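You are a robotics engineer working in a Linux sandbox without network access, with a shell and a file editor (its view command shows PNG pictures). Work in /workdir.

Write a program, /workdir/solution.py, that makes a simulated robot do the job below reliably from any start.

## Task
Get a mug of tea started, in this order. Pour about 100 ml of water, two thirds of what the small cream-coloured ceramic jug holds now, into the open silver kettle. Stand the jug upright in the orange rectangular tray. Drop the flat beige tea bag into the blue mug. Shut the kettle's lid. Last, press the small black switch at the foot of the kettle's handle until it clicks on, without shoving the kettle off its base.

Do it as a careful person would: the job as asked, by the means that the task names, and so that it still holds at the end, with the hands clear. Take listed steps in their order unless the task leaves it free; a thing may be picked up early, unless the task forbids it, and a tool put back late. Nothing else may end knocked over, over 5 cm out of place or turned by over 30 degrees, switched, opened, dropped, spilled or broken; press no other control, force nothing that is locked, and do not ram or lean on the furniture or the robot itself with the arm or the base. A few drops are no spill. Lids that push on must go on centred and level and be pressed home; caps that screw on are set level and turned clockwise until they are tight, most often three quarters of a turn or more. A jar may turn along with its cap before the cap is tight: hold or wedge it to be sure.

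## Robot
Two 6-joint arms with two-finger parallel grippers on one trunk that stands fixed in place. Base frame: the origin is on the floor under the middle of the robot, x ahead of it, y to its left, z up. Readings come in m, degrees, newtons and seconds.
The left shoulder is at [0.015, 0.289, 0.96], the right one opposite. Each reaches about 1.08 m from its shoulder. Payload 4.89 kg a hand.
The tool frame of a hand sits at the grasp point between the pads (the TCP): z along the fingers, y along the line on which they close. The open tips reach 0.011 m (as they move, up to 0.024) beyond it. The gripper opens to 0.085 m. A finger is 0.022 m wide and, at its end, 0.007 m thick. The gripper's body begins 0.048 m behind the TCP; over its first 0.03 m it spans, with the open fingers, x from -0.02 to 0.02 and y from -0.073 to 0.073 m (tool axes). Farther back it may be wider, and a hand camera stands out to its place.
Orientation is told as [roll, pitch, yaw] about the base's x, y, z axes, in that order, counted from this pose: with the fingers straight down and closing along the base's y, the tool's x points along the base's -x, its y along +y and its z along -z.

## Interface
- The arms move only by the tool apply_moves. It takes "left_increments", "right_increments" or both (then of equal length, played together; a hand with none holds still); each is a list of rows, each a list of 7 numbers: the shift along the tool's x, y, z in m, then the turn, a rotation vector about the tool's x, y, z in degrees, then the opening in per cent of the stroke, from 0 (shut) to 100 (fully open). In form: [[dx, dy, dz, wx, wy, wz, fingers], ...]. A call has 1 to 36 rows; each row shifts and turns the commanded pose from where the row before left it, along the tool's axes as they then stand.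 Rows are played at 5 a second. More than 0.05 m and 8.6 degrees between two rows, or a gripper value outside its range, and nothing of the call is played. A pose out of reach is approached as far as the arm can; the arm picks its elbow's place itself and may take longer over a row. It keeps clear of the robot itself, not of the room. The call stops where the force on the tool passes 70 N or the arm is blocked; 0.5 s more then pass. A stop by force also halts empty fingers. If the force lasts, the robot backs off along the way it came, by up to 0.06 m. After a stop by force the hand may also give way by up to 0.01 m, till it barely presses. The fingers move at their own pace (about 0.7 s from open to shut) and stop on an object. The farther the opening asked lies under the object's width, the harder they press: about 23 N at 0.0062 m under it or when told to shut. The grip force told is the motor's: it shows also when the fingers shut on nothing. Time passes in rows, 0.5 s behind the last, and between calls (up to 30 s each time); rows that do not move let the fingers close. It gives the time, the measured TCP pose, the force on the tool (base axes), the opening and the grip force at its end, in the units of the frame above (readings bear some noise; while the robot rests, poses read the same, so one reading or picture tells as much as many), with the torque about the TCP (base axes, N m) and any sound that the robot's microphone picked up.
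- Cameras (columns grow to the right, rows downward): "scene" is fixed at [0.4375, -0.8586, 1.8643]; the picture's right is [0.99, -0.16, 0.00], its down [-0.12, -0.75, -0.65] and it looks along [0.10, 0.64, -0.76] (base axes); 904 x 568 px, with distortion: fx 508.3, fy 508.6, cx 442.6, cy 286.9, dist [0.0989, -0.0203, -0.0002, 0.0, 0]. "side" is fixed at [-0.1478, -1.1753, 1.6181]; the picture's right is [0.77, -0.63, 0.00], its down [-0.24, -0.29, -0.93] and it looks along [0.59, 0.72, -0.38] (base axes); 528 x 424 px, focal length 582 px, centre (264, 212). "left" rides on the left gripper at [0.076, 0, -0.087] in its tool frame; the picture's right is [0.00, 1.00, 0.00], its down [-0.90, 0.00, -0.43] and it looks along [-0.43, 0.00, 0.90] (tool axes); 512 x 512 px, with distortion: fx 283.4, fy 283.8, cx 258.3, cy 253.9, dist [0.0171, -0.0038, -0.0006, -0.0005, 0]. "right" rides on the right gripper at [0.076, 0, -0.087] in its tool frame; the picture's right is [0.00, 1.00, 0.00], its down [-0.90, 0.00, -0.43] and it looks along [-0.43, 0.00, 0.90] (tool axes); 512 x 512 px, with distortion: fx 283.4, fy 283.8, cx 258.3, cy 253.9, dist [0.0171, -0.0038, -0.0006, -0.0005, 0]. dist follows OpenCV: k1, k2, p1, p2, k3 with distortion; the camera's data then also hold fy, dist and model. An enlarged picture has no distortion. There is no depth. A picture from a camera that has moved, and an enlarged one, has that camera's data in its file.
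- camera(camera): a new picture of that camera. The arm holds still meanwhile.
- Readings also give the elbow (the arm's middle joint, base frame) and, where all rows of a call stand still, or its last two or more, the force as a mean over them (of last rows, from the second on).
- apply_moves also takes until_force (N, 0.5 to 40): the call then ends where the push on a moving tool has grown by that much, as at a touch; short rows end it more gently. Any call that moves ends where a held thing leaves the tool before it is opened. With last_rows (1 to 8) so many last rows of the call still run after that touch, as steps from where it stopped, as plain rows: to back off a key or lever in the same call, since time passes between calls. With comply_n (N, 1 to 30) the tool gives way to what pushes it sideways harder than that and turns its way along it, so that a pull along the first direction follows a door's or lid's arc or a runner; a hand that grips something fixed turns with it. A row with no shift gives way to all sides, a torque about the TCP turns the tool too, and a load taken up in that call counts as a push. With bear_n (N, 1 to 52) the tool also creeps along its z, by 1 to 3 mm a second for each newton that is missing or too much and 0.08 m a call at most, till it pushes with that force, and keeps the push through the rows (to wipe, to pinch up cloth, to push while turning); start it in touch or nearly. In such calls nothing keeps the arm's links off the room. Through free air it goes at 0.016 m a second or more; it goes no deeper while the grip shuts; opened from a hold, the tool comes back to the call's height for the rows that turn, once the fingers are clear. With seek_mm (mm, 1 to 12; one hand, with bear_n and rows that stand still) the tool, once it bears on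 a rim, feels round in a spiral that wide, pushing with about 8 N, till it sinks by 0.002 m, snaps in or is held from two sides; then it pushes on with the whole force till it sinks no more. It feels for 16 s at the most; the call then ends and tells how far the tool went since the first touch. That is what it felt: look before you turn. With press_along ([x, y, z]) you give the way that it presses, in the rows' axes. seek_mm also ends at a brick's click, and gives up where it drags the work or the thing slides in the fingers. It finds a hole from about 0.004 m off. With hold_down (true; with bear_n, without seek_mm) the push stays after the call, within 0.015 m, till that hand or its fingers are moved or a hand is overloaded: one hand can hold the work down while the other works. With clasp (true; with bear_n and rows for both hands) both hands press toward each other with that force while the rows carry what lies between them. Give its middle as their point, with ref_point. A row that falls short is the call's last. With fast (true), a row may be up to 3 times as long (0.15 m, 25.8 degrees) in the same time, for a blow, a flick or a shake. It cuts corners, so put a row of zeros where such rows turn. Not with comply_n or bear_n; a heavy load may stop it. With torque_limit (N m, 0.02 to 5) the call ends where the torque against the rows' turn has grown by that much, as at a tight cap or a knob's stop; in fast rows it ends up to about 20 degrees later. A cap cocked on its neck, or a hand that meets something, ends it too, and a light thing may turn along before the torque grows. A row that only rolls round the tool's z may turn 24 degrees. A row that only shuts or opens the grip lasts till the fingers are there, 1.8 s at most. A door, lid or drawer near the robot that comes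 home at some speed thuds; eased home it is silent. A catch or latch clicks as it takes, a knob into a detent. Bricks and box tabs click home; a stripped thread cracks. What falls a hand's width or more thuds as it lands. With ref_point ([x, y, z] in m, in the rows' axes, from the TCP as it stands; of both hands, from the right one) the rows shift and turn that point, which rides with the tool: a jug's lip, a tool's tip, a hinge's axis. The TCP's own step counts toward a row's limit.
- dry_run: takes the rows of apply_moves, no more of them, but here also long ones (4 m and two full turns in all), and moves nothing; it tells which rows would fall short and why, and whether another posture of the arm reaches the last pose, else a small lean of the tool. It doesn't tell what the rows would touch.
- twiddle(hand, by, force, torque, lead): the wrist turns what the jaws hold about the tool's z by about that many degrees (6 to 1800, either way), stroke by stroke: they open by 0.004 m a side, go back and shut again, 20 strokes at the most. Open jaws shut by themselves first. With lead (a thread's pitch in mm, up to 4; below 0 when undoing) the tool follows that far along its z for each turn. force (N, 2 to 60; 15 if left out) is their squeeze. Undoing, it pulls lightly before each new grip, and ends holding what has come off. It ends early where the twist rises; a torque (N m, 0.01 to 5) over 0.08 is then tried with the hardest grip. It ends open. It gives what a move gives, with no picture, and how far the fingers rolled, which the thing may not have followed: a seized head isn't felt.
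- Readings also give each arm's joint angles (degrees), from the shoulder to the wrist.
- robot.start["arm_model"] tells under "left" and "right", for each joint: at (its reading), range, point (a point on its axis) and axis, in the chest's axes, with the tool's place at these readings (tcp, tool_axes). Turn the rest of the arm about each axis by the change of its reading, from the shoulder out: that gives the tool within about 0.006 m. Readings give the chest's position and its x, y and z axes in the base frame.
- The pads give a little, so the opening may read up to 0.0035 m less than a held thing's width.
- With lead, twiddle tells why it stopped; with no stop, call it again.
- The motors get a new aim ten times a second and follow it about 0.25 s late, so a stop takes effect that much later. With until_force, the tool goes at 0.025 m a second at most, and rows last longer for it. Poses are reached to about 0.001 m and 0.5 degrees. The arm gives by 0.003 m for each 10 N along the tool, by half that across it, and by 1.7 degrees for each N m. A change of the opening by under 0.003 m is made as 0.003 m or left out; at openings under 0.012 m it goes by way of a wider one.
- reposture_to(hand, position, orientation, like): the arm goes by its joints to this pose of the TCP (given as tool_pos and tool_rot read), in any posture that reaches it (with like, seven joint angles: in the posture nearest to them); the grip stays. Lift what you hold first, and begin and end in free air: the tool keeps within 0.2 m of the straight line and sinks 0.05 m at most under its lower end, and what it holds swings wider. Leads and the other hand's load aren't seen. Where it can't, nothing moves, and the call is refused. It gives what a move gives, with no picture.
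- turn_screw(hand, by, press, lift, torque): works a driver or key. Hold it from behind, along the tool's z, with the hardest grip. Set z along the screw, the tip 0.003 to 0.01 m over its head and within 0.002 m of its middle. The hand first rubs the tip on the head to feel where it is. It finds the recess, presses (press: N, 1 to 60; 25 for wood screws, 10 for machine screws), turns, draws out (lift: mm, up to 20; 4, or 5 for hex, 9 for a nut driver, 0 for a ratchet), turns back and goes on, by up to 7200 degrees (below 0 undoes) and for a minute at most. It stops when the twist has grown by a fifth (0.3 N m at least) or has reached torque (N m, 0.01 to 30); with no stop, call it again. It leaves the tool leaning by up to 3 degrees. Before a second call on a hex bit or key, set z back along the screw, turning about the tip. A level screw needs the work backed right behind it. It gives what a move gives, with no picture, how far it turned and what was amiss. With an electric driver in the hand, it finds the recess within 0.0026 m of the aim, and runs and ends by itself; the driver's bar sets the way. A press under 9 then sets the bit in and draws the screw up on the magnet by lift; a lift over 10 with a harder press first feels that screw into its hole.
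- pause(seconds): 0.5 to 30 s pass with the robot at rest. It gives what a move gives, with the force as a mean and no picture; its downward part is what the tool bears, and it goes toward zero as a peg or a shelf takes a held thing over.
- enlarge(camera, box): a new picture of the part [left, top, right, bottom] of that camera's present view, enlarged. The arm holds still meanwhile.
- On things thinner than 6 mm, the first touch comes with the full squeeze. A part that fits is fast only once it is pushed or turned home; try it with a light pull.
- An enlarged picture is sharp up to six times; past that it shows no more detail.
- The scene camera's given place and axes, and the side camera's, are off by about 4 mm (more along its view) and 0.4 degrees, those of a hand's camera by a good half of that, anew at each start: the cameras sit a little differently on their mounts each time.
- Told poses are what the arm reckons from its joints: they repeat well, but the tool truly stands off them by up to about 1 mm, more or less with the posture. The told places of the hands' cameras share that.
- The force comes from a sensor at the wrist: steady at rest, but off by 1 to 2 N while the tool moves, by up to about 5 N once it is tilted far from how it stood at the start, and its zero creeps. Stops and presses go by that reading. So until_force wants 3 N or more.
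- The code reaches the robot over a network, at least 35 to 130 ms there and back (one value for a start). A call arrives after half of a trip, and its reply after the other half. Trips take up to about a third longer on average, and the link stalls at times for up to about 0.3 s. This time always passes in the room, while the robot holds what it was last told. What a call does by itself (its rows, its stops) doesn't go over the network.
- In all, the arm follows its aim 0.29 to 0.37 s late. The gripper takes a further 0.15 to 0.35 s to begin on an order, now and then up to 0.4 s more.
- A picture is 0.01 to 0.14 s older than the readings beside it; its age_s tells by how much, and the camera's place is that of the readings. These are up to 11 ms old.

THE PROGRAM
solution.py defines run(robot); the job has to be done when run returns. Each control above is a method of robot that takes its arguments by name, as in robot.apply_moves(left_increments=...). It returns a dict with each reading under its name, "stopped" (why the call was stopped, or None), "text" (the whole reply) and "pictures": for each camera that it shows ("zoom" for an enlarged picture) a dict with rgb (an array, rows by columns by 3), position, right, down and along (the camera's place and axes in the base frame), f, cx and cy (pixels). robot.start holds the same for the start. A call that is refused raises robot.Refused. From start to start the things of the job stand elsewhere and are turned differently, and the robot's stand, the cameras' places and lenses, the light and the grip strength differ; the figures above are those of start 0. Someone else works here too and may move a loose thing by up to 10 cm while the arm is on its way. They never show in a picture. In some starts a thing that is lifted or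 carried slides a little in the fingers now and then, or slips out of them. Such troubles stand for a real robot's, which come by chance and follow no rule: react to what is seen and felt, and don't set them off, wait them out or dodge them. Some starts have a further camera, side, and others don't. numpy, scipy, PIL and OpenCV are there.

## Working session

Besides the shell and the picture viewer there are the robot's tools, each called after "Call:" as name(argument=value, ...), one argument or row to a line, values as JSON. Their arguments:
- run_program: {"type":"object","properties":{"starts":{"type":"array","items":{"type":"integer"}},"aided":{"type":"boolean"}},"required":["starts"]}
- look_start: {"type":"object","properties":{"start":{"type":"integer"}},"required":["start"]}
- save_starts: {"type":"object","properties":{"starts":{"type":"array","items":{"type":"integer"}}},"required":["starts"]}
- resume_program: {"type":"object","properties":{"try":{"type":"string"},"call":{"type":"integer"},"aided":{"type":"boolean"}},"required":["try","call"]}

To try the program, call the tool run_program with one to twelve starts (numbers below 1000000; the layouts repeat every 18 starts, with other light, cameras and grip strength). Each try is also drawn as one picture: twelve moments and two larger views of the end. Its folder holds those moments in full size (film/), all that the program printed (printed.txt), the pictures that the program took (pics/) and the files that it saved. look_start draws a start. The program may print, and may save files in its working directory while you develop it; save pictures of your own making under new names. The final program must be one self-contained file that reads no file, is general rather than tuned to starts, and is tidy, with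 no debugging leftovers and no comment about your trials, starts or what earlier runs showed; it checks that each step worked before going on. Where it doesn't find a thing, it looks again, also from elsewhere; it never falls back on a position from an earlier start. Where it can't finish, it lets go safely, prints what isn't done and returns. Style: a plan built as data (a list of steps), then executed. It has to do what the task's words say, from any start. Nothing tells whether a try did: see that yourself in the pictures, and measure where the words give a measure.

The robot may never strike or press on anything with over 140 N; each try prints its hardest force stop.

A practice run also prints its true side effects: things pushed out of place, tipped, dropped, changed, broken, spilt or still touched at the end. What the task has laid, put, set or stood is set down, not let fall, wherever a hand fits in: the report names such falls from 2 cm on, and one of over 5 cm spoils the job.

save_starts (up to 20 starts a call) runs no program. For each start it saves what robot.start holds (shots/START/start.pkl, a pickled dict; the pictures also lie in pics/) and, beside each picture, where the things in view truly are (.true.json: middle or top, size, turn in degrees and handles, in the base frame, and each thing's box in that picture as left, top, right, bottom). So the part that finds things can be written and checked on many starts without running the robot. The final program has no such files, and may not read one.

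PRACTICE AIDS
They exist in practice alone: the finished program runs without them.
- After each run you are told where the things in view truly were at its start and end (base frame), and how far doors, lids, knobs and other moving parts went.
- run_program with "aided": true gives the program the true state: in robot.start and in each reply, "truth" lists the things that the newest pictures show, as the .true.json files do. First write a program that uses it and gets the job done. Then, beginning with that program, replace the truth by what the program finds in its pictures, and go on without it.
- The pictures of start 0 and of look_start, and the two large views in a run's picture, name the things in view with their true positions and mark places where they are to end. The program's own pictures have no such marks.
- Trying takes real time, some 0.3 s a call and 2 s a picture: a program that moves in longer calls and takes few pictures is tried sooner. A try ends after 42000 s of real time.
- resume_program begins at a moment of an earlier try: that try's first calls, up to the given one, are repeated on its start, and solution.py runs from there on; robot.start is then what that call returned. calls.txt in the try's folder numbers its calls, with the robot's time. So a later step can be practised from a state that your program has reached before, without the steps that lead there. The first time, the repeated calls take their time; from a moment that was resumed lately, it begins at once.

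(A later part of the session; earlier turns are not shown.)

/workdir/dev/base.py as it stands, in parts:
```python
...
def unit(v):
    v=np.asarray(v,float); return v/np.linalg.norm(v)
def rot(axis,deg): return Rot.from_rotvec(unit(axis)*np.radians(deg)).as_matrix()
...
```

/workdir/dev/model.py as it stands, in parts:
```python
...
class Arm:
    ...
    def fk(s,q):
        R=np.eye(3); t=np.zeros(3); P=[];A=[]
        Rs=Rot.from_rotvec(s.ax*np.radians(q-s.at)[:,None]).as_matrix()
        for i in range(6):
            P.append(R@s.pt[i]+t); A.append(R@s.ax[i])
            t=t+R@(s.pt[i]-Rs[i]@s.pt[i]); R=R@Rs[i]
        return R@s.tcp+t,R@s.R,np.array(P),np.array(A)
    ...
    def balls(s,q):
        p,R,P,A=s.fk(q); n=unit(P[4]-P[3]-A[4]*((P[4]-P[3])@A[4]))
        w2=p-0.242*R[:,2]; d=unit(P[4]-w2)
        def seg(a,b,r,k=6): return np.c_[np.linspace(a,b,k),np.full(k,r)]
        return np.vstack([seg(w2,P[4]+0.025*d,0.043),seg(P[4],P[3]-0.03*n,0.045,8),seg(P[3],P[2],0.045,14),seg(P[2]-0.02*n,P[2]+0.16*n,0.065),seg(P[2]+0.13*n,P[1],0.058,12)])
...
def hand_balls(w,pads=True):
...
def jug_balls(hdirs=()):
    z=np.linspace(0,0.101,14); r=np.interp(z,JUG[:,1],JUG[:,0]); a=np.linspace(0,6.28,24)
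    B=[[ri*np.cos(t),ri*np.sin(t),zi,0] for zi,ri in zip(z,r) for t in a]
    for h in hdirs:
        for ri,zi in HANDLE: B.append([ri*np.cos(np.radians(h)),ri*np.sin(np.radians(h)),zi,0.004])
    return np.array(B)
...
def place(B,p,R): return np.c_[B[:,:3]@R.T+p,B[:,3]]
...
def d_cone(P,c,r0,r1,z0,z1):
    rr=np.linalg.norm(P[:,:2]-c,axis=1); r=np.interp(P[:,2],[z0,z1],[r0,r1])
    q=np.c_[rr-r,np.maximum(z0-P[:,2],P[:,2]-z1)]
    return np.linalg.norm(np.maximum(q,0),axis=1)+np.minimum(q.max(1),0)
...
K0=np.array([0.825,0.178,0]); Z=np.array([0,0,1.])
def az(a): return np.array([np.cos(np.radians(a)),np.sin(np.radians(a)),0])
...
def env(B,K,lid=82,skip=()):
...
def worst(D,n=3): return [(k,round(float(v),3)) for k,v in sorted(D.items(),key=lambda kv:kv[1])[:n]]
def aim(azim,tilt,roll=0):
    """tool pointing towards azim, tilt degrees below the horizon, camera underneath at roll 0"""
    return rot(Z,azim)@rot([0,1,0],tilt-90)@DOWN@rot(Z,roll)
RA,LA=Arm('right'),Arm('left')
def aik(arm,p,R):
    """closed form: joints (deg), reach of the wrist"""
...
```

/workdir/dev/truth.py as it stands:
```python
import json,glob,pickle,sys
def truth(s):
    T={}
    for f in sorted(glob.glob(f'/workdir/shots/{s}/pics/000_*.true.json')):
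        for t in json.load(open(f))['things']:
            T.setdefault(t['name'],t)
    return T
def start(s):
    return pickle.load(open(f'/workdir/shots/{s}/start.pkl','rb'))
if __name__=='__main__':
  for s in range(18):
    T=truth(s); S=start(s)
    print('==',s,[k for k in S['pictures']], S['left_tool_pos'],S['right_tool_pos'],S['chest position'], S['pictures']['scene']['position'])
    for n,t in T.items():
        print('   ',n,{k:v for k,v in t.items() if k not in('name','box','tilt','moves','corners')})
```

View /workdir/start0/pics/000_scene.png

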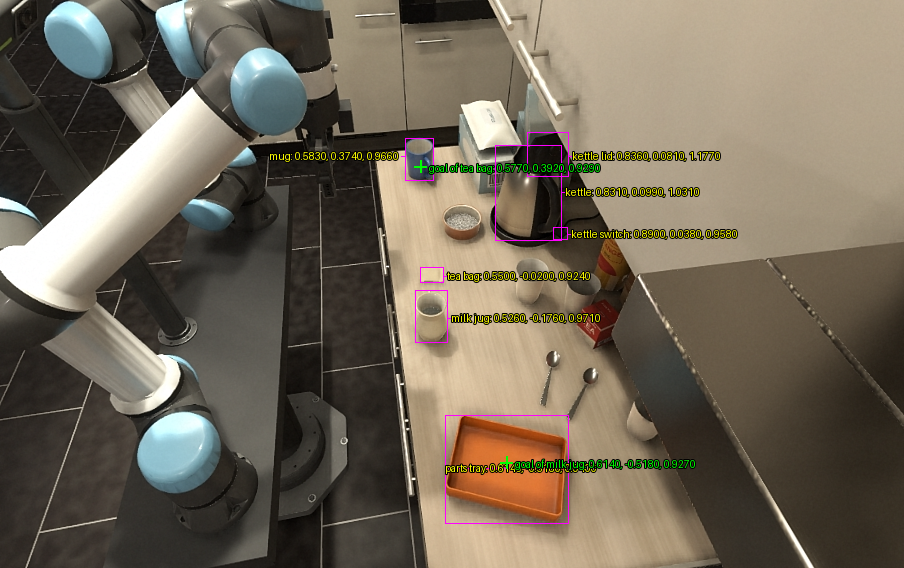

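```bash
cd /workdir/dev; cat > t11.py <<'E'
from model import *
print(LA.rng,RA.rng)
HB=hand_balls(0.061); JB=jug_balls([0,-55,55,180])
def pour_pose(K,pd,beta,tau,th,back,h,roll):
    Rj=rot(az(pd+90),th)@rot(Z,pd+beta)
    lip=np.r_[K[:2],1.118+h]-back*az(pd)+0.003*(-H)
    o=lip-Rj@(0.033*az(-beta)+0.101*Z); Rg=aim(0,tau,roll)
    return o+Rj@(np.array([0,0,0.073])-0.005*Rg[:,2]),Rj@Rg,o,Rj
KS=[(0.825,0.078),(0.825,0.278),(0.875,0.228),(0.925,0.078),(0.925,0.178)]
SCH=[(35,0.05,0.09),(50,0.025,0.072),(62,0.022,0.06),(84,0.022,0.05)]
def ev(A,pd,beta,tau,roll,sched=SCH):
    D={};Ls=[]
    for th,back,h in sched:
        p,R,o,Rj=pour_pose(K0,pd,beta,tau,th,back,h,roll)
        for nm,B in(('h',place(HB,p,R)),('j',place(JB,o,Rj))):
            for k,v in env(B,K0).items(): D[nm+'_'+k]=min(D.get(nm+'_'+k,9),v)
        l=[]
        for K in KS:
            q,L=aik(A,p+np.r_[K,0]-K0,R); l.append(L)
            for k,v in env(A.balls(q),K).items(): D['a_'+k]=min(D.get('a_'+k,9),v)
        Ls.append(l)
    return D,np.max(Ls,0),q
if __name__=='__main__':
  for A in(LA,RA):
    res=[]
    for tau in(15,25,35):
      for beta in(-65,-50,50,65):
        for pd in range(0,360,10):
            p,R,_,_=pour_pose(KS[2],pd,beta,tau,70,0.02,0.05,180)
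            if aik(A,p,R)[1]>0.84: continue
            D,L,q=ev(A,pd,beta,tau,180); D.pop('j_kettle'); res.append((min(D.values()),tau,beta,pd,L,worst(D),q.round()))
    res.sort(key=lambda r:-min(r[0],0.025)+max(r[4][:4].max()-0.79,0))
    for r in res[:16]: print(*r[1:])
    print()
E
time python3 t11.py
```

```text
[[-170.  170.]
 [ -95.  112.]
 [   2.  164.]
 [ -66.  273.]
 [-170.  170.]
 [-175.  175.]] [[-170.  170.]
 [ -95.  112.]
 [   2.  164.]
 [ -66.  273.]
 [-170.  170.]
 [-175.  175.]]
15 65 230 [0.676 0.67  0.712 0.769 0.759] [('j_lid', 0.028), ('h_spout', 0.029), ('h_kettle', 0.036)] [ -3.  38.  64. 163.  64.  76.]
15 65 240 [0.645 0.634 0.678 0.738 0.727] [('h_spout', 0.032), ('j_tissue2', 0.034), ('j_lid', 0.035)] [ -0.  36.  67. 166.  75.  82.]
15 65 250 [0.619 0.602 0.648 0.711 0.697] [('h_spout', 0.029), ('j_spout', 0.03), ('j_tissue2', 0.034)] [  3.  35.  69. 168.  87.  88.]
25 65 230 [0.684 0.673 0.716 0.774 0.763] [('j_lid', 0.028), ('h_spout', 0.028), ('j_tissue2', 0.036)] [  1.  37.  65. 167.  77.  78.]
25 65 240 [0.658 0.642 0.686 0.747 0.734] [('h_lid', 0.03), ('h_spout', 0.031), ('j_tissue2', 0.034)] [  3.  37.  67. 168.  88.  84.]
15 50 240 [0.691 0.694 0.732 0.781 0.775] [('j_spout', 0.025), ('j_tissue2', 0.034), ('j_lid', 0.035)] [  1.  37.  56. 142.  79.  76.]
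15 65 260 [0.623 0.574 0.621 0.708 0.675] [('j_spout', 0.021), ('h_spout', 0.028), ('h_lid', 0.031)] [  6.  35.  69. 168.  99.  94.]
25 65 250 [0.637 0.614 0.66  0.725 0.709] [('h_lid', 0.021), ('h_spout', 0.03), ('j_spout', 0.03)] [  6.  37.  66. 167. 100.  90.]
35 65 230 [0.697 0.68  0.724 0.786 0.772] [('h_lid', 0.02), ('h_cupboard', 0.024), ('j_lid', 0.028)] [  4.  38.  65. 169.  90.  80.]
15 50 250 [0.658 0.653 0.694 0.748 0.739] [('j_spout', 0.017), ('h_spout', 0.033), ('j_tissue2', 0.034)] [  3.  36.  58. 144.  88.  84.]
25 50 250 [0.676 0.665 0.706 0.763 0.751] [('j_spout', 0.017), ('h_cupboard', 0.021), ('h_lid', 0.023)] [  7.  37.  57. 144. 101.  86.]
25 50 240 [0.703 0.698 0.738 0.792 0.783] [('h_cupboard', 0.017), ('j_spout', 0.025), ('h_lid', 0.03)] [  4.  37.  57. 145.  91.  78.]
25 65 260 [0.645 0.591 0.638 0.728 0.691] [('h_lid', 0.015), ('j_spout', 0.021), ('h_spout', 0.028)] [  9.  38.  65. 165. 112.  96.]
15 65 270 [0.635 0.566 0.622 0.718 0.681] [('j_spout', 0.013), ('h_lid', 0.024), ('h_spout', 0.028)] [  9.  36.  67. 165. 110. 100.]
35 65 240 [0.677 0.655 0.699 0.764 0.748] [('h_lid', 0.011), ('h_cupboard', 0.026), ('h_spout', 0.031)] [  7.  38.  64. 168. 102.  85.]
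25 65 270 [0.661 0.585 0.643 0.743 0.703] [('h_lid', 0.009), ('j_spout', 0.013), ('h_spout', 0.028)] [ 12.  39.  61. 160. 123. 103.]

15 65 320 [0.691 0.805 0.812 0.775 0.823] [('h_lid', 0.013), ('j_spout', 0.018), ('h_kettle', 0.036)] [  22.   70.    3.  130.   53. -111.]
15 65 330 [0.701 0.81  0.818 0.787 0.832] [('h_lid', 0.005), ('j_spout', 0.026), ('j_lid', 0.03)] [  20.   70.    3.  123.   43. -120.]
15 65 310 [0.687 0.827 0.822 0.769 0.822] [('j_spout', 0.01), ('h_lid', 0.014), ('h_kettle', 0.036)] [  24.   70.    3.  134.   64. -103.]
25 65 320 [0.711 0.82  0.828 0.796 0.842] [('h_lid', 0.003), ('j_spout', 0.018), ('h_kettle', 0.036)] [  20.   70.    3.  124.   42. -116.]
15 50 320 [0.73  0.84  0.846 0.81  0.857] [('h_lid', 0.018), ('j_spout', 0.026), ('h_cupboard', 0.037)] [  23.   66.    3.  110.   60. -115.]
15 -65 120 [0.693 0.812 0.815 0.78  0.823] [('h_lid', -0.015), ('j_lid', -0.012), ('j_handle', 0.022)] [ 27.  71.   3. 137. 100.  94.]
15 65 340 [0.718 0.82  0.83  0.804 0.846] [('h_lid', -0.002), ('j_lid', 0.023), ('j_spout', 0.033)] [  18.   69.    3.  113.   35. -133.]
25 65 310 [0.703 0.837 0.833 0.785 0.835] [('h_lid', 0.004), ('j_spout', 0.01), ('h_kettle', 0.036)] [  22.   71.    3.  131.   52. -106.]
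15 -65 110 [0.695 0.823 0.823 0.774 0.829] [('h_lid', -0.015), ('j_lid', -0.013), ('j_handle', 0.016)] [ 29.  71.   3. 136. 111. 100.]
15 50 330 [0.74  0.844 0.852 0.822 0.865] [('h_lid', 0.013), ('j_spout', 0.028), ('j_lid', 0.03)] [  21.   66.    3.  104.   52. -126.]
15 -65 130 [0.719 0.81  0.825 0.808 0.845] [('h_lid', -0.015), ('j_lid', -0.012), ('j_handle', 0.03)] [ 24.  71.   3. 138.  88.  89.]
25 65 330 [0.726 0.829 0.84  0.813 0.855] [('h_lid', -0.002), ('j_spout', 0.026), ('j_lid', 0.03)] [  18.   70.    3.  113.   34. -129.]
25 -65 120 [0.708 0.832 0.833 0.793 0.839] [('h_lid', -0.014), ('j_lid', -0.012), ('j_handle', 0.022)] [ 30.  71.   3. 136. 112.  96.]
15 -65 100 [0.707 0.838 0.837 0.783 0.841] [('j_lid', -0.013), ('h_lid', -0.012), ('j_handle', 0.011)] [ 32.  71.   3. 133. 122. 107.]
25 -65 130 [0.73  0.824 0.837 0.816 0.855] [('h_lid', -0.016), ('j_lid', -0.012), ('j_handle', 0.03)] [ 27.  71.   3. 138. 101.  90.]
15 65 300 [0.714 0.859 0.851 0.785 0.849] [('j_spout', 0.004), ('h_lid', 0.013), ('h_spout', 0.034)] [ 27.  71.   3. 137.  75. -97.]

real	0m9.047s
user	0m9.064s
sys	0m0.080s
```

```bash
cd /workdir/dev; cat > t12.py <<'E'
from t11 import *
for tau in(20,25,30):
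  print('tau',tau)
  for J in[(0.49,-0.245),(0.65,-0.015),(0.52,0.045),(0.633,-0.287)]:
    for al in(-90,-75,-60,-45,-30,-15,0,15):
        R=aim(al,tau,180); p=np.r_[J,0.994]-0.005*R[:,2]
        q,L=aik(LA,p,R); B=LA.balls(q)
        print(J,al,q.round(),round(L,3),'low',round((B[:,2]-B[:,3]).min(),3),B[np.argmin(B[:,2]-B[:,3]),:2].round(2))
E
python3 t12.py | head -70
cat > t13.py <<'E'
from t11 import *
for tau,beta,pd in[(20,50,245),(25,55,245),(25,55,240)]:
  print(tau,beta,pd)
  for K in KS:
    for th,back,h,dx in[(0,0,0.08,-0.15),(20,0.05,0.1,-0.1),(35,0.05,0.09,0),(50,0.025,0.072,0),(62,0.022,0.06,0),(84,0.022,0.05,0)]:
        p,R,o,Rj=pour_pose(K,pd,beta,tau,th,back,h,180); p=p+[dx,0,0]; o=o+[dx,0,0]
        q,L=aik(LA,p,R)
        D={}
        for nm,B in(('h',place(HB,p,R)),('j',place(JB,o,Rj)),('a',LA.balls(q))):
            for k,v in env(B,K).items(): D[nm+'_'+k]=v
        print(K,th,q.round(),round(L,3),worst(D))
E
python3 t13.py | head -64
```

```text
[[-170.  170.]
 [ -95.  112.]
 [   2.  164.]
 [ -66.  273.]
 [-170.  170.]
 [-175.  175.]] [[-170.  170.]
 [ -95.  112.]
 [   2.  164.]
 [ -66.  273.]
 [-170.  170.]
 [-175.  175.]]
tau 20
(0.49, -0.245) -90 [ 33.  40.  97. 193.  38. 152.] 0.54 low 0.902 [-0.01  0.3 ]
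(0.49, -0.245) -75 [ 37.  39. 101. 206.  54. 165.] 0.518 low 0.902 [-0.02  0.31]
(0.49, -0.245) -60 [ 42.  39. 103. 211.  73. 174.] 0.509 low 0.902 [-0.03  0.32]
(0.49, -0.245) -45 [  48.   39.  102.  211.   93. -179.] 0.517 low 0.902 [-0.04  0.33]
(0.49, -0.245) -30 [  54.   42.   97.  207.  113. -171.] 0.543 low 0.902 [-0.05  0.34]
(0.49, -0.245) -15 [  59.   45.   90.  197.  131. -162.] 0.58 low 0.902 [-0.06  0.35]
(0.49, -0.245) 0 [  62.   48.   81.  181.  146. -147.] 0.62 low 0.902 [-0.06  0.36]
(0.49, -0.245) 15 [  64.   49.   73.  150.  157. -120.] 0.657 low 0.902 [-0.06  0.36]
(0.65, -0.015) -90 [  7.  33. 101. 151.  21. 109.] 0.522 low 0.902 [0.04 0.28]
(0.65, -0.015) -75 [  8.  34. 107. 188.  30. 141.] 0.489 low 0.902 [0.04 0.28]
(0.65, -0.015) -60 [ 12.  34. 111. 206.  45. 159.] 0.464 low 0.902 [0.03 0.28]
(0.65, -0.015) -45 [ 17.  33. 113. 215.  64. 170.] 0.449 low 0.902 [0.02 0.29]
(0.65, -0.015) -30 [ 24.  34. 113. 217.  84. 178.] 0.451 low 0.902 [0.   0.29]
(0.65, -0.015) -15 [  31.   35.  110.  214.  105. -174.] 0.472 low 0.902 [-0.01  0.3 ]
(0.65, -0.015) 0 [  37.   38.  103.  207.  124. -166.] 0.507 low 0.902 [-0.02  0.31]
(0.65, -0.015) 15 [  41.   41.   96.  194.  141. -153.] 0.547 low 0.902 [-0.03  0.32]
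(0.52, 0.045) -90 [  1.  15. 125. 143.  20.  93.] 0.38 low 0.902 [0.06 0.28]
(0.52, 0.045) -75 [  2.  20. 132. 191.  26. 133.] 0.333 low 0.902 [0.05 0.28]
(0.52, 0.045) -60 [  7.  22. 135. 216.  41. 155.] 0.311 low 0.902 [0.04 0.28]
(0.52, 0.045) -45 [ 14.  22. 137. 226.  61. 168.] 0.3 low 0.902 [0.03 0.29]
(0.52, 0.045) -30 [ 24.  23. 136. 229.  84. 178.] 0.308 low 0.902 [0.   0.29]
(0.52, 0.045) -15 [  33.   25.  132.  226.  107. -174.] 0.335 low 0.902 [-0.02  0.3 ]
(0.52, 0.045) 0 [  41.   27.  125.  217.  128. -163.] 0.376 low 0.902 [-0.03  0.32]
(0.52, 0.045) 15 [  46.   29.  119.  201.  145. -148.] 0.418 low 0.902 [-0.04  0.32]
(0.633, -0.287) -90 [ 29.  54.  69. 176.  35. 149.] 0.673 low 0.902 [-0.01  0.3 ]
(0.633, -0.287) -75 [ 32.  52.  75. 190.  50. 162.] 0.648 low 0.902 [-0.01  0.3 ]
(0.633, -0.287) -60 [ 37.  50.  79. 197.  68. 172.] 0.632 low 0.902 [-0.02  0.31]
(0.633, -0.287) -45 [ 42.  50.  79. 199.  87. 179.] 0.633 low 0.902 [-0.03  0.32]
(0.633, -0.287) -30 [  47.   52.   75.  196.  106. -174.] 0.65 low 0.902 [-0.04  0.33]
(0.633, -0.287) -15 [  51.   56.   67.  188.  124. -166.] 0.682 low 0.902 [-0.05  0.33]
(0.633, -0.287) 0 [  54.   60.   56.  175.  140. -154.] 0.721 low 0.902 [-0.05  0.34]
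(0.633, -0.287) 15 [  56.   65.   44.  150.  153. -135.] 0.759 low 0.902 [-0.05  0.34]
tau 25
(0.49, -0.245) -90 [ 33.  37.  97. 184.  41. 147.] 0.54 low 0.902 [-0.02  0.3 ]
(0.49, -0.245) -75 [ 37.  36. 101. 197.  56. 162.] 0.519 low 0.902 [-0.02  0.31]
(0.49, -0.245) -60 [ 42.  36. 103. 203.  74. 172.] 0.511 low 0.902 [-0.03  0.32]
(0.49, -0.245) -45 [  48.   37.  101.  203.   93. -179.] 0.519 low 0.902 [-0.04  0.33]
(0.49, -0.245) -30 [  54.   39.   97.  199.  112. -169.] 0.543 low 0.902 [-0.05  0.34]
(0.49, -0.245) -15 [  59.   42.   90.  189.  129. -158.] 0.578 low 0.902 [-0.06  0.35]
(0.49, -0.245) 0 [  62.   45.   82.  172.  143. -142.] 0.617 low 0.902 [-0.06  0.35]
(0.49, -0.245) 15 [  63.   47.   73.  143.  153. -116.] 0.658 low 0.902 [-0.06  0.36]
(0.65, -0.015) -90 [  7.  31. 100. 146.  26. 107.] 0.528 low 0.902 [0.04 0.28]
(0.65, -0.015) -75 [  9.  31. 107. 179.  34. 136.] 0.489 low 0.902 [0.04 0.28]
(0.65, -0.015) -60 [ 12.  31. 111. 197.  48. 155.] 0.465 low 0.902 [0.03 0.29]
(0.65, -0.015) -45 [ 18.  31. 113. 206.  65. 168.] 0.451 low 0.902 [0.02 0.29]
(0.65, -0.015) -30 [ 24.  31. 113. 209.  85. 177.] 0.453 low 0.902 [0.   0.29]
(0.65, -0.015) -15 [  31.   33.  109.  206.  104. -173.] 0.473 low 0.902 [-0.01  0.3 ]
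(0.65, -0.015) 0 [  36.   35.  104.  199.  122. -163.] 0.505 low 0.902 [-0.02  0.31]
(0.65, -0.015) 15 [  40.   38.   97.  185.  138. -149.] 0.544 low 0.902 [-0.03  0.31]
(0.52, 0.045) -90 [  2.  13. 123. 141.  25.  95.] 0.388 low 0.902 [0.05 0.28]
(0.52, 0.045) -75 [  4.  15. 131. 181.  31. 128.] 0.339 low 0.902 [0.05 0.28]
(0.52, 0.045) -60 [  8.  17. 135. 205.  44. 151.] 0.314 low 0.902 [0.04 0.28]
(0.52, 0.045) -45 [ 15.  18. 137. 216.  63. 166.] 0.303 low 0.902 [0.03 0.29]
(0.52, 0.045) -30 [ 24.  19. 136. 219.  84. 177.] 0.311 low 0.902 [0.   0.29]
(0.52, 0.045) -15 [  33.   21.  132.  217.  106. -172.] 0.336 low 0.902 [-0.01  0.3 ]
(0.52, 0.045) 0 [  40.   24.  126.  208.  126. -160.] 0.374 low 0.902 [-0.03  0.31]
(0.52, 0.045) 15 [  45.   25.  119.  191.  142. -144.] 0.415 low 0.902 [-0.04  0.32]
(0.633, -0.287) -90 [ 30.  51.  69. 168.  38. 144.] 0.672 low 0.902 [-0.01  0.3 ]
[[-170.  170.]
 [ -95.  112.]
 [   2.  164.]
 [ -66.  273.]
 [-170.  170.]
 [-175.  175.]] [[-170.  170.]
 [ -95.  112.]
 [   2.  164.]
 [ -66.  273.]
 [-170.  170.]
 [-175.  175.]]
20 50 245
(0.825, 0.078) 0 [ -4.  15. 104. 163.  29. 139.] 0.504 [('j_kettle', 0.036), ('h_kettle', 0.065), ('j_spout', 0.069)]
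(0.825, 0.078) 20 [ -5.  16.  88. 141.  41. 117.] 0.589 [('j_spout', 0.028), ('j_kettle', 0.037), ('j_tissue1', 0.058)]
(0.825, 0.078) 35 [ -2.  28.  67. 135.  54. 110.] 0.681 [('j_kettle', 0.03), ('j_tissue2', 0.034), ('j_spout', 0.034)]
(0.825, 0.078) 50 [  4.  27.  69. 138.  68. 104.] 0.672 [('j_kettle', 0.015), ('j_spout', 0.023), ('h_cupboard', 0.029)]
(0.825, 0.078) 62 [  7.  26.  70. 142.  78.  98.] 0.668 [('j_kettle', 0.01), ('j_spout', 0.021), ('h_spout', 0.034)]
(0.825, 0.078) 84 [ 13.  27.  72. 149.  97.  87.] 0.662 [('j_kettle', 0.017), ('j_spout', 0.024), ('h_spout', 0.035)]
(0.825, 0.278) 0 [-25.   7. 102. 108.  20.  90.] 0.516 [('j_kettle', 0.036), ('h_kettle', 0.065), ('j_spout', 0.069)]
(0.825, 0.278) 20 [-24.  14.  85. 113.  33.  88.] 0.601 [('j_spout', 0.028), ('j_kettle', 0.037), ('j_tissue1', 0.058)]
(0.825, 0.278) 35 [-19.  26.  68. 121.  44.  91.] 0.677 [('j_kettle', 0.03), ('j_tissue2', 0.034), ('j_spout', 0.034)]
(0.825, 0.278) 50 [-14.  22.  74. 132.  56.  88.] 0.651 [('j_kettle', 0.015), ('j_spout', 0.023), ('h_cupboard', 0.029)]
(0.825, 0.278) 62 [-11.  21.  78. 139.  66.  84.] 0.636 [('j_kettle', 0.01), ('j_spout', 0.021), ('h_spout', 0.034)]
(0.825, 0.278) 84 [ -5.  19.  83. 152.  83.  75.] 0.612 [('j_kettle', 0.017), ('j_spout', 0.024), ('h_spout', 0.035)]
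(0.875, 0.228) 0 [-18.  15.  97. 130.  21. 109.] 0.541 [('j_kettle', 0.036), ('h_kettle', 0.065), ('j_spout', 0.069)]
(0.875, 0.228) 20 [-18.  20.  79. 121.  35.  99.] 0.632 [('j_spout', 0.028), ('j_kettle', 0.037), ('j_tissue1', 0.058)]
(0.875, 0.228) 35 [-14.  34.  58. 122.  47.  97.] 0.716 [('j_kettle', 0.03), ('j_tissue2', 0.034), ('j_spout', 0.034)]
(0.875, 0.228) 50 [ -9.  30.  64. 131.  59.  93.] 0.695 [('j_kettle', 0.015), ('j_spout', 0.023), ('h_cupboard', 0.029)]
(0.875, 0.228) 62 [ -6.  28.  67. 137.  69.  88.] 0.683 [('j_kettle', 0.01), ('j_spout', 0.021), ('h_spout', 0.034)]
(0.875, 0.228) 84 [ -1.  27.  72. 149.  87.  78.] 0.663 [('j_kettle', 0.017), ('j_spout', 0.024), ('h_spout', 0.035)]
(0.925, 0.078) 0 [ -3.  27.  86. 159.  29. 139.] 0.597 [('j_kettle', 0.036), ('h_kettle', 0.065), ('j_spout', 0.069)]
(0.925, 0.078) 20 [ -4.  30.  68. 136.  42. 118.] 0.677 [('j_spout', 0.028), ('j_kettle', 0.037), ('j_tissue1', 0.058)]
(0.925, 0.078) 35 [ -2.  45.  39. 124.  54. 110.] 0.77 [('j_kettle', 0.03), ('j_tissue2', 0.034), ('j_spout', 0.034)]
(0.925, 0.078) 50 [  3.  43.  43. 128.  67. 104.] 0.759 [('j_kettle', 0.015), ('j_spout', 0.023), ('h_cupboard', 0.029)]
(0.925, 0.078) 62 [  6.  42.  46. 132.  78.  98.] 0.753 [('j_kettle', 0.01), ('j_spout', 0.021), ('h_spout', 0.034)]
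(0.925, 0.078) 84 [ 11.  42.  48. 140.  96.  86.] 0.745 [('j_kettle', 0.017), ('j_spout', 0.024), ('h_spout', 0.035)]
(0.925, 0.178) 0 [-12.  23.  89. 143.  24. 123.] 0.583 [('j_kettle', 0.036), ('h_kettle', 0.065), ('j_spout', 0.069)]
(0.925, 0.178) 20 [-13.  28.  69. 126.  37. 107.] 0.672 [('j_spout', 0.028), ('j_kettle', 0.037), ('j_tissue1', 0.058)]
(0.925, 0.178) 35 [ -9.  43.  43. 120.  49. 102.] 0.761 [('j_kettle', 0.03), ('j_tissue2', 0.034), ('j_spout', 0.034)]
(0.925, 0.178) 50 [ -5.  39.  49. 128.  62.  97.] 0.743 [('j_kettle', 0.015), ('j_spout', 0.023), ('h_cupboard', 0.029)]
(0.925, 0.178) 62 [ -2.  38.  52. 133.  72.  92.] 0.733 [('j_kettle', 0.01), ('j_spout', 0.021), ('h_spout', 0.034)]
(0.925, 0.178) 84 [  4.  36.  57. 144.  90.  81.] 0.717 [('j_kettle', 0.017), ('j_spout', 0.024), ('h_spout', 0.035)]
25 55 245
(0.825, 0.078) 0 [ -2.  12. 104. 161.  37. 141.] 0.504 [('j_kettle', 0.037), ('j_spout', 0.066), ('h_kettle', 0.067)]
(0.825, 0.078) 20 [ -3.  15.  89. 144.  49. 123.] 0.585 [('j_spout', 0.028), ('j_kettle', 0.037), ('j_tissue1', 0.057)]
(0.825, 0.078) 35 [  0.  27.  69. 139.  61. 115.] 0.673 [('j_kettle', 0.03), ('h_cupboard', 0.031), ('j_tissue2', 0.033)]
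(0.825, 0.078) 50 [  6.  26.  71. 144.  75. 109.] 0.664 [('j_kettle', 0.015), ('j_spout', 0.026), ('h_cupboard', 0.039)]
(0.825, 0.078) 62 [  9.  26.  73. 148.  86. 102.] 0.658 [('j_kettle', 0.01), ('j_spout', 0.025), ('h_spout', 0.033)]
(0.825, 0.078) 84 [ 15.  28.  74. 157. 103.  89.] 0.652 [('j_kettle', 0.017), ('h_lid', 0.026), ('j_spout', 0.028)]
(0.825, 0.278) 0 [-24.   5. 104. 122.  26. 104.] 0.502 [('j_kettle', 0.037), ('j_spout', 0.066), ('h_kettle', 0.067)]
(0.825, 0.278) 20 [-23.  12.  88. 123.  39.  98.] 0.586 [('j_spout', 0.028), ('j_kettle', 0.037), ('j_tissue1', 0.057)]
(0.825, 0.278) 35 [-17.  24.  72. 129.  51.  98.] 0.662 [('j_kettle', 0.03), ('h_cupboard', 0.031), ('j_tissue2', 0.033)]
(0.825, 0.278) 50 [-12.  21.  78. 140.  63.  94.] 0.635 [('j_kettle', 0.015), ('j_spout', 0.026), ('h_cupboard', 0.039)]
(0.825, 0.278) 62 [ -9.  20.  81. 147.  72.  90.] 0.62 [('j_kettle', 0.01), ('j_spout', 0.025), ('h_spout', 0.033)]
(0.825, 0.278) 84 [ -4.  19.  86. 162.  88.  78.] 0.596 [('j_kettle', 0.017), ('h_lid', 0.026), ('j_spout', 0.028)]
(0.875, 0.228) 0 [-17.  13.  98. 137.  28. 118.] 0.535 [('j_kettle', 0.037), ('j_spout', 0.066), ('h_kettle', 0.067)]
(0.875, 0.228) 20 [-17.  19.  81. 129.  41. 107.] 0.621 [('j_spout', 0.028), ('j_kettle', 0.037), ('j_tissue1', 0.057)]
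(0.875, 0.228) 35 [-12.  32.  61. 130.  54. 104.] 0.703 [('j_kettle', 0.03), ('h_cupboard', 0.031), ('j_tissue2', 0.033)]
(0.875, 0.228) 50 [ -7.  29.  67. 139.  66.  99.] 0.681 [('j_kettle', 0.015), ('j_spout', 0.026), ('h_cupboard', 0.039)]
(0.875, 0.228) 62 [ -4.  28.  70. 145.  75.  93.] 0.668 [('j_kettle', 0.01), ('j_spout', 0.025), ('h_spout', 0.033)]
(0.875, 0.228) 84 [  1.  27.  75. 158.  92.  81.] 0.649 [('j_kettle', 0.017), ('h_lid', 0.026), ('j_spout', 0.028)]
(0.925, 0.078) 0 [ -2.  25.  87. 157.  37. 142.] 0.594 [('j_kettle', 0.037), ('j_spout', 0.066), ('h_kettle', 0.067)]
(0.925, 0.078) 20 [ -3.  29.  69. 139.  49. 123.] 0.672 [('j_spout', 0.028), ('j_kettle', 0.037), ('j_tissue1', 0.057)]
(0.925, 0.078) 35 [  0.  44.  43. 129.  61. 115.] 0.761 [('j_kettle', 0.03), ('h_cupboard', 0.031), ('j_tissue2', 0.033)]Exception ignored on flushing sys.stdout:
BrokenPipeError: [Errno 32] Broken pipe
```

```bash
cd /workdir/dev; cat > t14.py <<'E'
from t11 import *
from truth import truth
HO=hand_balls(0.085)
def lay(s):
    T=truth(s); j=T['milk jug']; J=np.array(j['centre'])-0.0125*az(j['yaw']+90)
    K=np.array(T['kettle']['centre'])-0.0295*az(-78); m=T['mug']; M=np.array(m['centre'])-0.019*az(m['yaw'])
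    return J,K,M,j['yaw']+90
if __name__=='__main__':
 for tau in(25,30):
  print('tau',tau)
  for s in range(18):
    J,K,M,hd=lay(s); out=[]
    for al in(-85,-75,-65,-55,-45,-35):
        R=aim(al,tau,180); D={}; j6=[]
        for back in(0,0.08):
            p=np.r_[J[:2],0.994]-(0.005+back)*R[:,2]
            q,L=aik(LA,p,R); j6.append(q[5]%360)
            for nm,B in(('h',place(HO,p,R)),('a',LA.balls(q)[:28])):
                E=env(B,K); E['mug']=(d_cone(B[:,:3],M[:2],0.04,0.04,0.92,1.012)-B[:,3]).min()
                for k,v in E.items(): D[nm+'_'+k]=min(v,D.get(nm+'_'+k,9))
        w=worst(D,1)[0]; out.append('%4d %3d %-9s%.3f'%(al,max(j6),*w))
    print('%2d'%s,np.round(J[:2],2),'|'.join(out))
E
python3 t14.py | tail -38
```

```text
tau 25
 0 [ 0.53 -0.19]  -85 146 a_table  0.042| -75 157 a_table  0.042| -65 165 a_table  0.046| -55 172 a_table  0.044| -45 178 a_table  0.043| -35 185 a_table  0.047
 1 [ 0.64 -0.06]  -85 126 a_mug    0.027| -75 142 a_mug    0.040| -65 153 a_table  0.037| -55 162 a_table  0.041| -45 170 a_table  0.044| -35 176 a_table  0.043
 2 [ 0.53 -0.1 ]  -85 136 h_table  0.056| -75 150 a_table  0.053| -65 160 a_table  0.048| -55 168 a_table  0.046| -45 174 a_table  0.049| -35 181 a_table  0.053
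 3 [ 0.49 -0.26]  -85 153 a_table  0.043| -75 162 a_table  0.047| -65 169 a_table  0.044| -55 175 a_table  0.043| -45 182 a_table  0.047| -35 188 a_table  0.054
 4 [ 0.62 -0.28]  -85 149 a_table  0.039| -75 159 a_table  0.041| -65 166 a_table  0.045| -55 173 a_table  0.043| -45 178 a_table  0.044| -35 185 a_table  0.048
 5 [ 0.57 -0.18]  -85 143 a_mug    0.021| -75 154 a_mug    0.027| -65 163 a_table  0.033| -55 170 a_table  0.044| -45 176 a_table  0.043| -35 183 a_table  0.043
 6 [0.52 0.03]  -85 110 h_mug    0.002| -75 130 h_mug    0.013| -65 146 h_mug    0.039| -55 158 h_mug    0.046| -45 167 h_table  0.056| -35 174 h_table  0.056
 7 [ 0.57 -0.07]  -85 129 h_table  0.056| -75 145 h_table  0.056| -65 156 a_table  0.055| -55 164 h_table  0.056| -45 172 h_table  0.056| -35 178 h_table  0.056
 8 [ 0.64 -0.09]  -85 131 a_mug    -0.018| -75 145 a_mug    -0.034| -65 156 a_mug    -0.042| -55 164 a_mug    -0.046| -45 171 a_mug    -0.048| -35 178 a_mug    -0.030
 9 [ 0.59 -0.17]  -85 142 a_mug    -0.018| -75 154 a_mug    -0.013| -65 162 a_mug    0.004| -55 169 a_mug    0.031| -45 176 a_table  0.043| -35 182 a_table  0.043
10 [ 0.57 -0.15]  -85 141 a_table  0.047| -75 153 a_table  0.034| -65 162 a_table  0.034| -55 169 a_table  0.044| -45 176 a_table  0.043| -35 182 a_table  0.043
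11 [ 0.59 -0.19]  -85 143 a_table  0.044| -75 154 a_table  0.039| -65 163 a_table  0.047| -55 170 a_table  0.044| -45 176 a_table  0.043| -35 182 a_table  0.045
12 [ 0.59 -0.11]  -85 135 a_mug    0.010| -75 148 a_mug    0.024| -65 158 a_table  0.031| -55 166 a_table  0.036| -45 173 a_table  0.043| -35 179 a_table  0.043
13 [ 0.66 -0.  ]  -85 115 a_mug    0.007| -75 134 a_mug    0.004| -65 148 h_dish   0.018| -55 158 h_dish   0.021| -45 166 a_table  0.026| -35 173 a_table  0.029
14 [ 0.49 -0.11]  -85 140 h_table  0.056| -75 152 a_table  0.053| -65 162 a_table  0.050| -55 169 a_table  0.053| -45 176 h_table  0.058| -35 183 h_table  0.062
15 [ 0.64 -0.07]  -85 128 h_cup1   0.019| -75 143 h_cup1   0.027| -65 155 a_table  0.033| -55 163 a_table  0.027| -45 170 a_table  0.026| -35 177 a_table  0.034
16 [ 0.56 -0.15]  -85 140 a_table  0.048| -75 152 a_table  0.035| -65 162 a_table  0.037| -55 169 a_table  0.044| -45 175 a_table  0.043| -35 182 a_table  0.043
17 [ 0.63 -0.2 ]  -85 143 a_dish   0.035| -75 154 a_table  0.033| -65 163 a_table  0.031| -55 170 a_table  0.041| -45 176 a_table  0.043| -35 182 a_table  0.043
tau 30
 0 [ 0.53 -0.19]  -85 142 h_table  0.063| -75 154 h_table  0.063| -65 163 h_table  0.063| -55 171 h_table  0.063| -45 178 h_table  0.063| -35 186 h_table  0.063
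 1 [ 0.64 -0.06]  -85 122 a_mug    0.047| -75 138 a_mug    0.054| -65 150 h_table  0.063| -55 160 h_table  0.063| -45 168 h_table  0.063| -35 176 h_table  0.063
 2 [ 0.53 -0.1 ]  -85 133 h_table  0.063| -75 146 h_table  0.063| -65 157 h_table  0.063| -55 166 h_table  0.063| -45 174 h_table  0.063| -35 181 h_table  0.063
 3 [ 0.49 -0.26]  -85 150 h_table  0.063| -75 159 h_table  0.063| -65 167 h_table  0.063| -55 175 h_table  0.063| -45 182 h_table  0.063| -35 190 h_table  0.063
 4 [ 0.62 -0.28]  -85 146 h_table  0.063| -75 156 h_table  0.063| -65 164 h_table  0.063| -55 171 h_table  0.063| -45 178 h_table  0.063| -35 185 h_table  0.063
 5 [ 0.57 -0.18]  -85 139 a_mug    0.053| -75 151 a_mug    0.054| -65 161 a_table  0.058| -55 169 h_table  0.063| -45 176 h_table  0.063| -35 183 h_table  0.063
 6 [0.52 0.03]  -85 109 h_mug    0.014| -75 128 h_mug    0.024| -65 143 h_mug    0.048| -55 155 h_mug    0.055| -45 165 h_table  0.063| -35 173 h_table  0.063
 7 [ 0.57 -0.07]  -85 126 h_table  0.063| -75 141 h_table  0.063| -65 153 h_table  0.063| -55 162 h_table  0.063| -45 170 h_table  0.063| -35 178 h_table  0.063
 8 [ 0.64 -0.09]  -85 127 a_mug    0.007| -75 142 a_mug    -0.008| -65 153 a_mug    -0.017| -55 162 a_mug    -0.022| -45 170 a_mug    -0.025| -35 177 a_mug    -0.021
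 9 [ 0.59 -0.17]  -85 138 a_mug    0.005| -75 150 a_mug    0.004| -65 160 a_mug    0.019| -55 168 a_mug    0.044| -45 175 h_table  0.063| -35 182 h_table  0.063
10 [ 0.57 -0.15]  -85 137 h_table  0.063| -75 149 a_table  0.061| -65 159 a_table  0.059| -55 168 h_table  0.063| -45 175 h_table  0.063| -35 182 h_table  0.063
11 [ 0.59 -0.19]  -85 139 h_table  0.063| -75 151 h_table  0.063| -65 160 h_table  0.063| -55 168 h_table  0.063| -45 176 h_table  0.063| -35 183 h_table  0.063
12 [ 0.59 -0.11]  -85 131 a_mug    0.031| -75 145 a_mug    0.038| -65 156 a_table  0.058| -55 164 a_table  0.060| -45 172 h_table  0.063| -35 179 h_table  0.063
13 [ 0.66 -0.  ]  -85 113 h_dish   0.027| -75 131 a_mug    0.023| -65 144 h_dish   0.027| -55 155 h_dish   0.029| -45 164 h_dish   0.039| -35 172 h_dish   0.045
14 [ 0.49 -0.11]  -85 136 h_table  0.063| -75 149 h_table  0.063| -65 159 h_table  0.063| -55 168 h_table  0.063| -45 176 h_table  0.063| -35 184 h_table  0.063
15 [ 0.64 -0.07]  -85 125 h_cup1   0.019| -75 140 h_cup1   0.027| -65 151 h_cup1   0.037| -55 161 h_cup1   0.048| -45 169 a_table  0.051| -35 176 a_table  0.055
16 [ 0.56 -0.15]  -85 137 h_table  0.063| -75 149 h_table  0.063| -65 159 a_table  0.062| -55 167 h_table  0.063| -45 175 h_table  0.063| -35 182 h_table  0.063
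17 [ 0.63 -0.2 ]  -85 139 a_dish   0.059| -75 151 a_table  0.060| -65 160 a_table  0.056| -55 168 a_table  0.062| -45 175 h_table  0.063| -35 182 h_table  0.063
```

```bash
cd /workdir/dev; cat >> model.py <<'E'
def aikf(arm,p,R):
    """flipped wrist"""
    s=-arm.side; b=np.array([0.06,0.42*arm.side,0.96]); z=R[:,2]; w=p-0.242*z-b
    psi=np.degrees(np.arctan2(w[1],w[0])-s*np.arcsin(0.1338/np.hypot(w[0],w[1]))); f=az(psi); n=az(psi+90)
    d5=-unit(np.cross(z,n)); w1=w-0.1*d5; r,h=w1@f,w1[2]; L=np.hypot(r,h); Lc=min(L,0.8168)
    el=np.degrees(np.arccos(np.clip((Lc**2-0.425**2-0.392**2)/(2*0.425*0.392),-1,1)))
    sh=90-np.degrees(np.arctan2(h,r)+np.arccos(np.clip((Lc**2+0.425**2-0.392**2)/(2*0.425*Lc),-1,1)))
    pitch=np.degrees(np.arctan2(d5[2],d5@f)); j5=-np.degrees(np.arccos(s*(z@n)))
    j6=s*np.degrees(np.arctan2(R[:,0]@np.cross(d5,z),-R[:,0]@d5))
    return np.array([s*psi,sh,el,(sh+el+pitch+80)%360-80,j5,j6]),L
E
cat > t15.py <<'E'
import t11
from t11 import *
R=aim(-20,25,180); p=np.array([0.6,-0.1,1.0]); q,L=aikf(LA,p,R); print(q,LA.fk(q)[0],LA.fk(q)[1]-R)
t11.aik=aikf
for A in(LA,RA):
    res=[]
    for tau in(10,20,30):
      for beta in(-65,-50,50,65):
        for pd in range(0,360,10):
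            p,R,_,_=pour_pose(KS[2],pd,beta,tau,70,0.02,0.05,180)
            if aikf(A,p,R)[1]>0.86: continue
            D,L,q=ev(A,pd,beta,tau,180); D.pop('j_kettle'); res.append((min(D.values()),tau,beta,pd,L,worst(D),q.round()))
    res.sort(key=lambda r:-min(r[0],0.025)+max(r[4][:4].max()-0.79,0))
    for r in res[:12]: print(*r[1:])
    print()
E
python3 t15.py | tail -32
```

```text
[[-170.  170.]
 [ -95.  112.]
 [   2.  164.]
 [ -66.  273.]
 [-170.  170.]
 [-175.  175.]] [[-170.  170.]
 [ -95.  112.]
 [   2.  164.]
 [ -66.  273.]
 [-170.  170.]
 [-175.  175.]]
[  39.2     30.536   79.472   -6.272 -107.341    8.372] [ 0.6 -0.1  1. ] [[-0.  0.  0.]
 [ 0. -0. -0.]
 [ 0.  0.  0.]]
10 65 270 [0.791 0.728 0.779 0.868 0.833] [('a_cupboard', 0.013), ('j_spout', 0.013), ('h_spout', 0.028)] [   7.   57.    3.  -57. -104.  -81.]
10 65 260 [0.78  0.743 0.782 0.858 0.828] [('a_cupboard', -0.001), ('j_spout', 0.021), ('h_spout', 0.028)] [  4.  57.   3. -56. -92. -87.]
10 -65 60 [0.779 0.741 0.787 0.859 0.836] [('j_lid', -0.013), ('h_lid', -0.008), ('a_cupboard', -0.0)] [  1.  58.   3. -61. -57.  70.]
10 65 250 [0.78  0.781 0.818 0.865 0.859] [('a_cupboard', -0.008), ('h_spout', 0.029), ('j_spout', 0.03)] [  1.  57.   3. -56. -80. -93.]
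10 65 280 [0.812 0.736 0.79  0.886 0.846] [('j_spout', 0.006), ('a_cupboard', 0.013), ('h_lid', 0.027)] [  11.   58.    3.  -58. -116.  -75.]
10 -65 50 [0.786 0.76  0.804 0.869 0.851] [('j_lid', -0.012), ('a_cupboard', -0.003), ('h_lid', -0.002)] [ -2.  59.   3. -65. -46.  61.]
10 -65 70 [0.8   0.731 0.779 0.87  0.83 ] [('j_lid', -0.013), ('h_lid', -0.012), ('a_cupboard', 0.007)] [  4.  57.   3. -58. -69.  77.]
20 -65 60 [0.801 0.769 0.813 0.879 0.861] [('a_cupboard', -0.015), ('j_lid', -0.013), ('h_lid', -0.008)] [ -1.  59.   3. -65. -46.  65.]
10 -65 40 [0.802 0.785 0.828 0.888 0.875] [('j_lid', -0.013), ('a_cupboard', -0.001), ('h_lid', -0.0)] [ -4.  61.   3. -73. -37.  49.]
20 65 260 [0.801 0.768 0.809 0.877 0.855] [('a_cupboard', -0.029), ('j_spout', 0.021), ('h_lid', 0.022)] [   8.   58.    3.  -56. -105.  -85.]
20 -65 70 [0.825 0.75  0.799 0.896 0.855] [('j_lid', -0.013), ('h_lid', -0.012), ('a_cupboard', -0.01)] [  1.  58.   3. -60. -56.  74.]
20 65 270 [0.821 0.747 0.799 0.896 0.856] [('a_cupboard', -0.013), ('j_spout', 0.013), ('h_lid', 0.017)] [  11.   58.    3.  -58. -117.  -79.]
```

```bash
cd /workdir/dev; cat > t16.py <<'E'
import numpy as np
JUG=np.array([(0.027,0),(0.0357,0.0235),(0.0342,0.036),(0.0304,0.059),(0.027,0.076),(0.033,0.101)])
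for wall,floor in((0.003,0.004),(0.004,0.006)):
    z=np.arange(floor+0.00025,0.101,0.0005); r=np.interp(z,JUG[:,1],JUG[:,0])-wall
    V=np.cumsum(np.pi*r*r*0.0005)*1e6
    print([(zz,round(np.interp(zz,z,V))) for zz in(0.02,0.025,0.03,0.04,0.05,0.055,0.06,0.065,0.07,0.101)])
    for th in range(45,95,5):
        t=np.radians(th); hgt=z*np.cos(t)-r*np.sin(t)
        out=[]
        for lev in(hgt[-1],hgt[z>0.07].max()):
            x=np.clip((z*np.cos(t)-lev)/np.sin(t)/r,-1,1); A=r*r*(np.arccos(x)-x*np.sqrt(1-x*x)); out.append(round(A.sum()*0.0005*1e6))
        print(th,out,end='; ')
    print()
E
python3 t16.py; cat ../runs/005_start12/printed.txt | cut -c1-260 | tail -32
```

```text
[(0.02, 42), (0.025, 58), (0.03, 74), (0.04, 105), (0.05, 133), (0.055, 145), (0.06, 157), (0.065, 168), (0.07, 179), (0.101, 247)]
45 [178, 178]; 50 [163, 163]; 55 [143, 143]; 60 [118, 118]; 65 [92, 92]; 70 [66, 66]; 75 [43, 43]; 80 [23, 28]; 85 [8, 18]; 90 [1, 10]; 
[(0.02, 35), (0.025, 50), (0.03, 65), (0.04, 94), (0.05, 120), (0.055, 132), (0.06, 143), (0.065, 153), (0.07, 163), (0.101, 226)]
45 [164, 164]; 50 [151, 151]; 55 [133, 133]; 60 [111, 111]; 65 [86, 86]; 70 [62, 62]; 75 [40, 40]; 80 [22, 27]; 85 [8, 17]; 90 [1, 10]; 
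right at [ 0.4199 -0.4503  1.3009] err [-0.0001 -0.0003  0.0009] 0.22 [-26.8, -15.8, 0.0, 79.5, 63.6, 89.8, -26.8] [-0.2, 0.3, 0.1] 0.0851 t 2.4
left at [0.5333, -0.062, 1.0679] err [-0.0003  0.0003  0.0007] F [1.1, -0.4, -0.3] None open 0.0851 0.0 {'t': 5.6}
left at [0.5883, -0.1083, 0.9965] err [ 0.0005 -0.0006 -0.    ] F [0.8, 0.2, -0.4] [0.67, -0.08, -0.34] open 0.0851 0.0 {'t': 8.3}
left at [0.5877, -0.1077, 0.9963] err [-0.0001  0.     -0.0002] F [0.4, -0.6, -0.6] [0.23, -0.6, -0.58] open 0.0608 40.4 {'t': 10.6}
{'name': 'milk jug', 'centre': [0.604, -0.11, 0.971], 'size': [0.071, 0.096, 0.101], 'yaw': -90.0, 'tilt': 0, 'foot_top_z': [0.92, 1.021]}
left at [0.5883, -0.1082, 1.0163] err [ 0.0005 -0.0005 -0.0002] F [1.1, -0.8, -3.5] [1.06, -0.69, -3.61] open 0.0608 40.1 {'t': 14.4}
{'name': 'milk jug', 'centre': [0.604, -0.11, 0.99], 'size': [0.071, 0.096, 0.101], 'yaw': -90.0, 'tilt': 1, 'foot_top_z': [0.939, 1.042]}
left at [0.669, 0.2114, 1.1526] err [-0.0015  0.0013 -0.0009] F [1.2, -0.1, -3.8] [1.1, -0.05, -3.86] open 0.0608 40.3 {'t': 21.1}
{'name': 'milk jug', 'centre': [0.685, 0.21, 1.127], 'size': [0.071, 0.096, 0.101], 'yaw': -90.0, 'tilt': 0, 'foot_top_z': [1.076, 1.178]}
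[1.12, -0.06, -3.88]
[1.15, -0.05, -3.86]
[1.16, -0.06, -3.89]
right at [0.7189 0.0264 1.2596] err [ 0.     -0.     -0.0015] 0.25 [16.6, 21.5, 0.0, 66.0, 124.7, 64.3, -29.7] [-0.1, -2.4, 0.9] 0.0851 t 36.3
left at [0.8685, 0.2488, 1.1987] err [ 0.0005 -0.0006  0.    ] F [1.2, 0.6, -4.7] None open 0.0608 39.1 {'t': 40.3}
left at [0.8617, 0.2403, 1.1932] err [ 0.0003  0.0003 -0.0005] F [1.3, 0.7, -4.4] None open 0.0608 39.1 {'t': 42.4}
48 [1.26, 0.5, -4.5] 
left at [0.8577, 0.2347, 1.1911] err [0.0002 0.0002 0.0001] F [1.5, 0.8, -4.8] None open 0.0608 39.1 {'t': 47.9}
54 [1.48, 0.8, -4.83] 
left at [0.856, 0.2324, 1.1907] err [-0.0001 -0.0001  0.0002] F [1.8, 0.8, -4.7] None open 0.0608 39.3 {'t': 53.3}
60 [1.75, 0.81, -4.67] ];right_elbow: [0.2071, -0.369, 1.355];chest position: [0.0002, 0.0001, 0.9599];chest axes: [[1.0, 0.0, -0.0001], [0.0, 1.0, 0.0], [0.0001, 0.0, 1.0]]
left at [0.8549, 0.2301, 1.1893] err [ 0.0001 -0.0004 -0.0005] F [1.3, 0.5, -5.2] None open 0.0608 39.5 {'t': 58.6}
65 [1.28, 0.35, -5.05] 
left at [0.8535, 0.229, 1.1926] err [-0.0002  0.      0.0005] F [1.5, 0.4, -4.6] None open 0.0608 39.0 {'t': 63.9}
70 [1.5, 0.31, -4.63] 
left at [0.8524, 0.228, 1.194] err [-0.0001  0.0007 -0.0001] F [2.3, 0.6, -4.2] None open 0.0608 38.7 {'t': 69.2}
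75 [2.25, 0.73, -4.04] 
{'milk jug': {'name': 'milk jug', 'centre': [0.878, 0.244, 1.194], 'size': [0.071, 0.096, 0.101], 'yaw': -51.0, 'tilt': 75, 'foot_top_z': [1.127, 1.262]}, 'kettle': {'name': 'kettle', 'centre': [0.831, 0.149, 1.031], 'size': [0.219, 0.16, 0.19], 'yaw': -78.0, 
left at [0.6705, 0.2104, 1.1541] err [0.     0.0003 0.0006] F [0.7, -0.1, -3.2] [0.78, -0.15, -3.16] open 0.0608 39.4 {'t': 82.2}
{'name': 'milk jug', 'centre': [0.684, 0.21, 1.128], 'size': [0.071, 0.096, 0.101], 'yaw': -89.0, 'tilt': 4, 'foot_top_z': [1.073, 1.182]}
[0.8, -0.16, -3.15]
[0.79, -0.16, -3.14]
[0.78, -0.15, -3.11]
```

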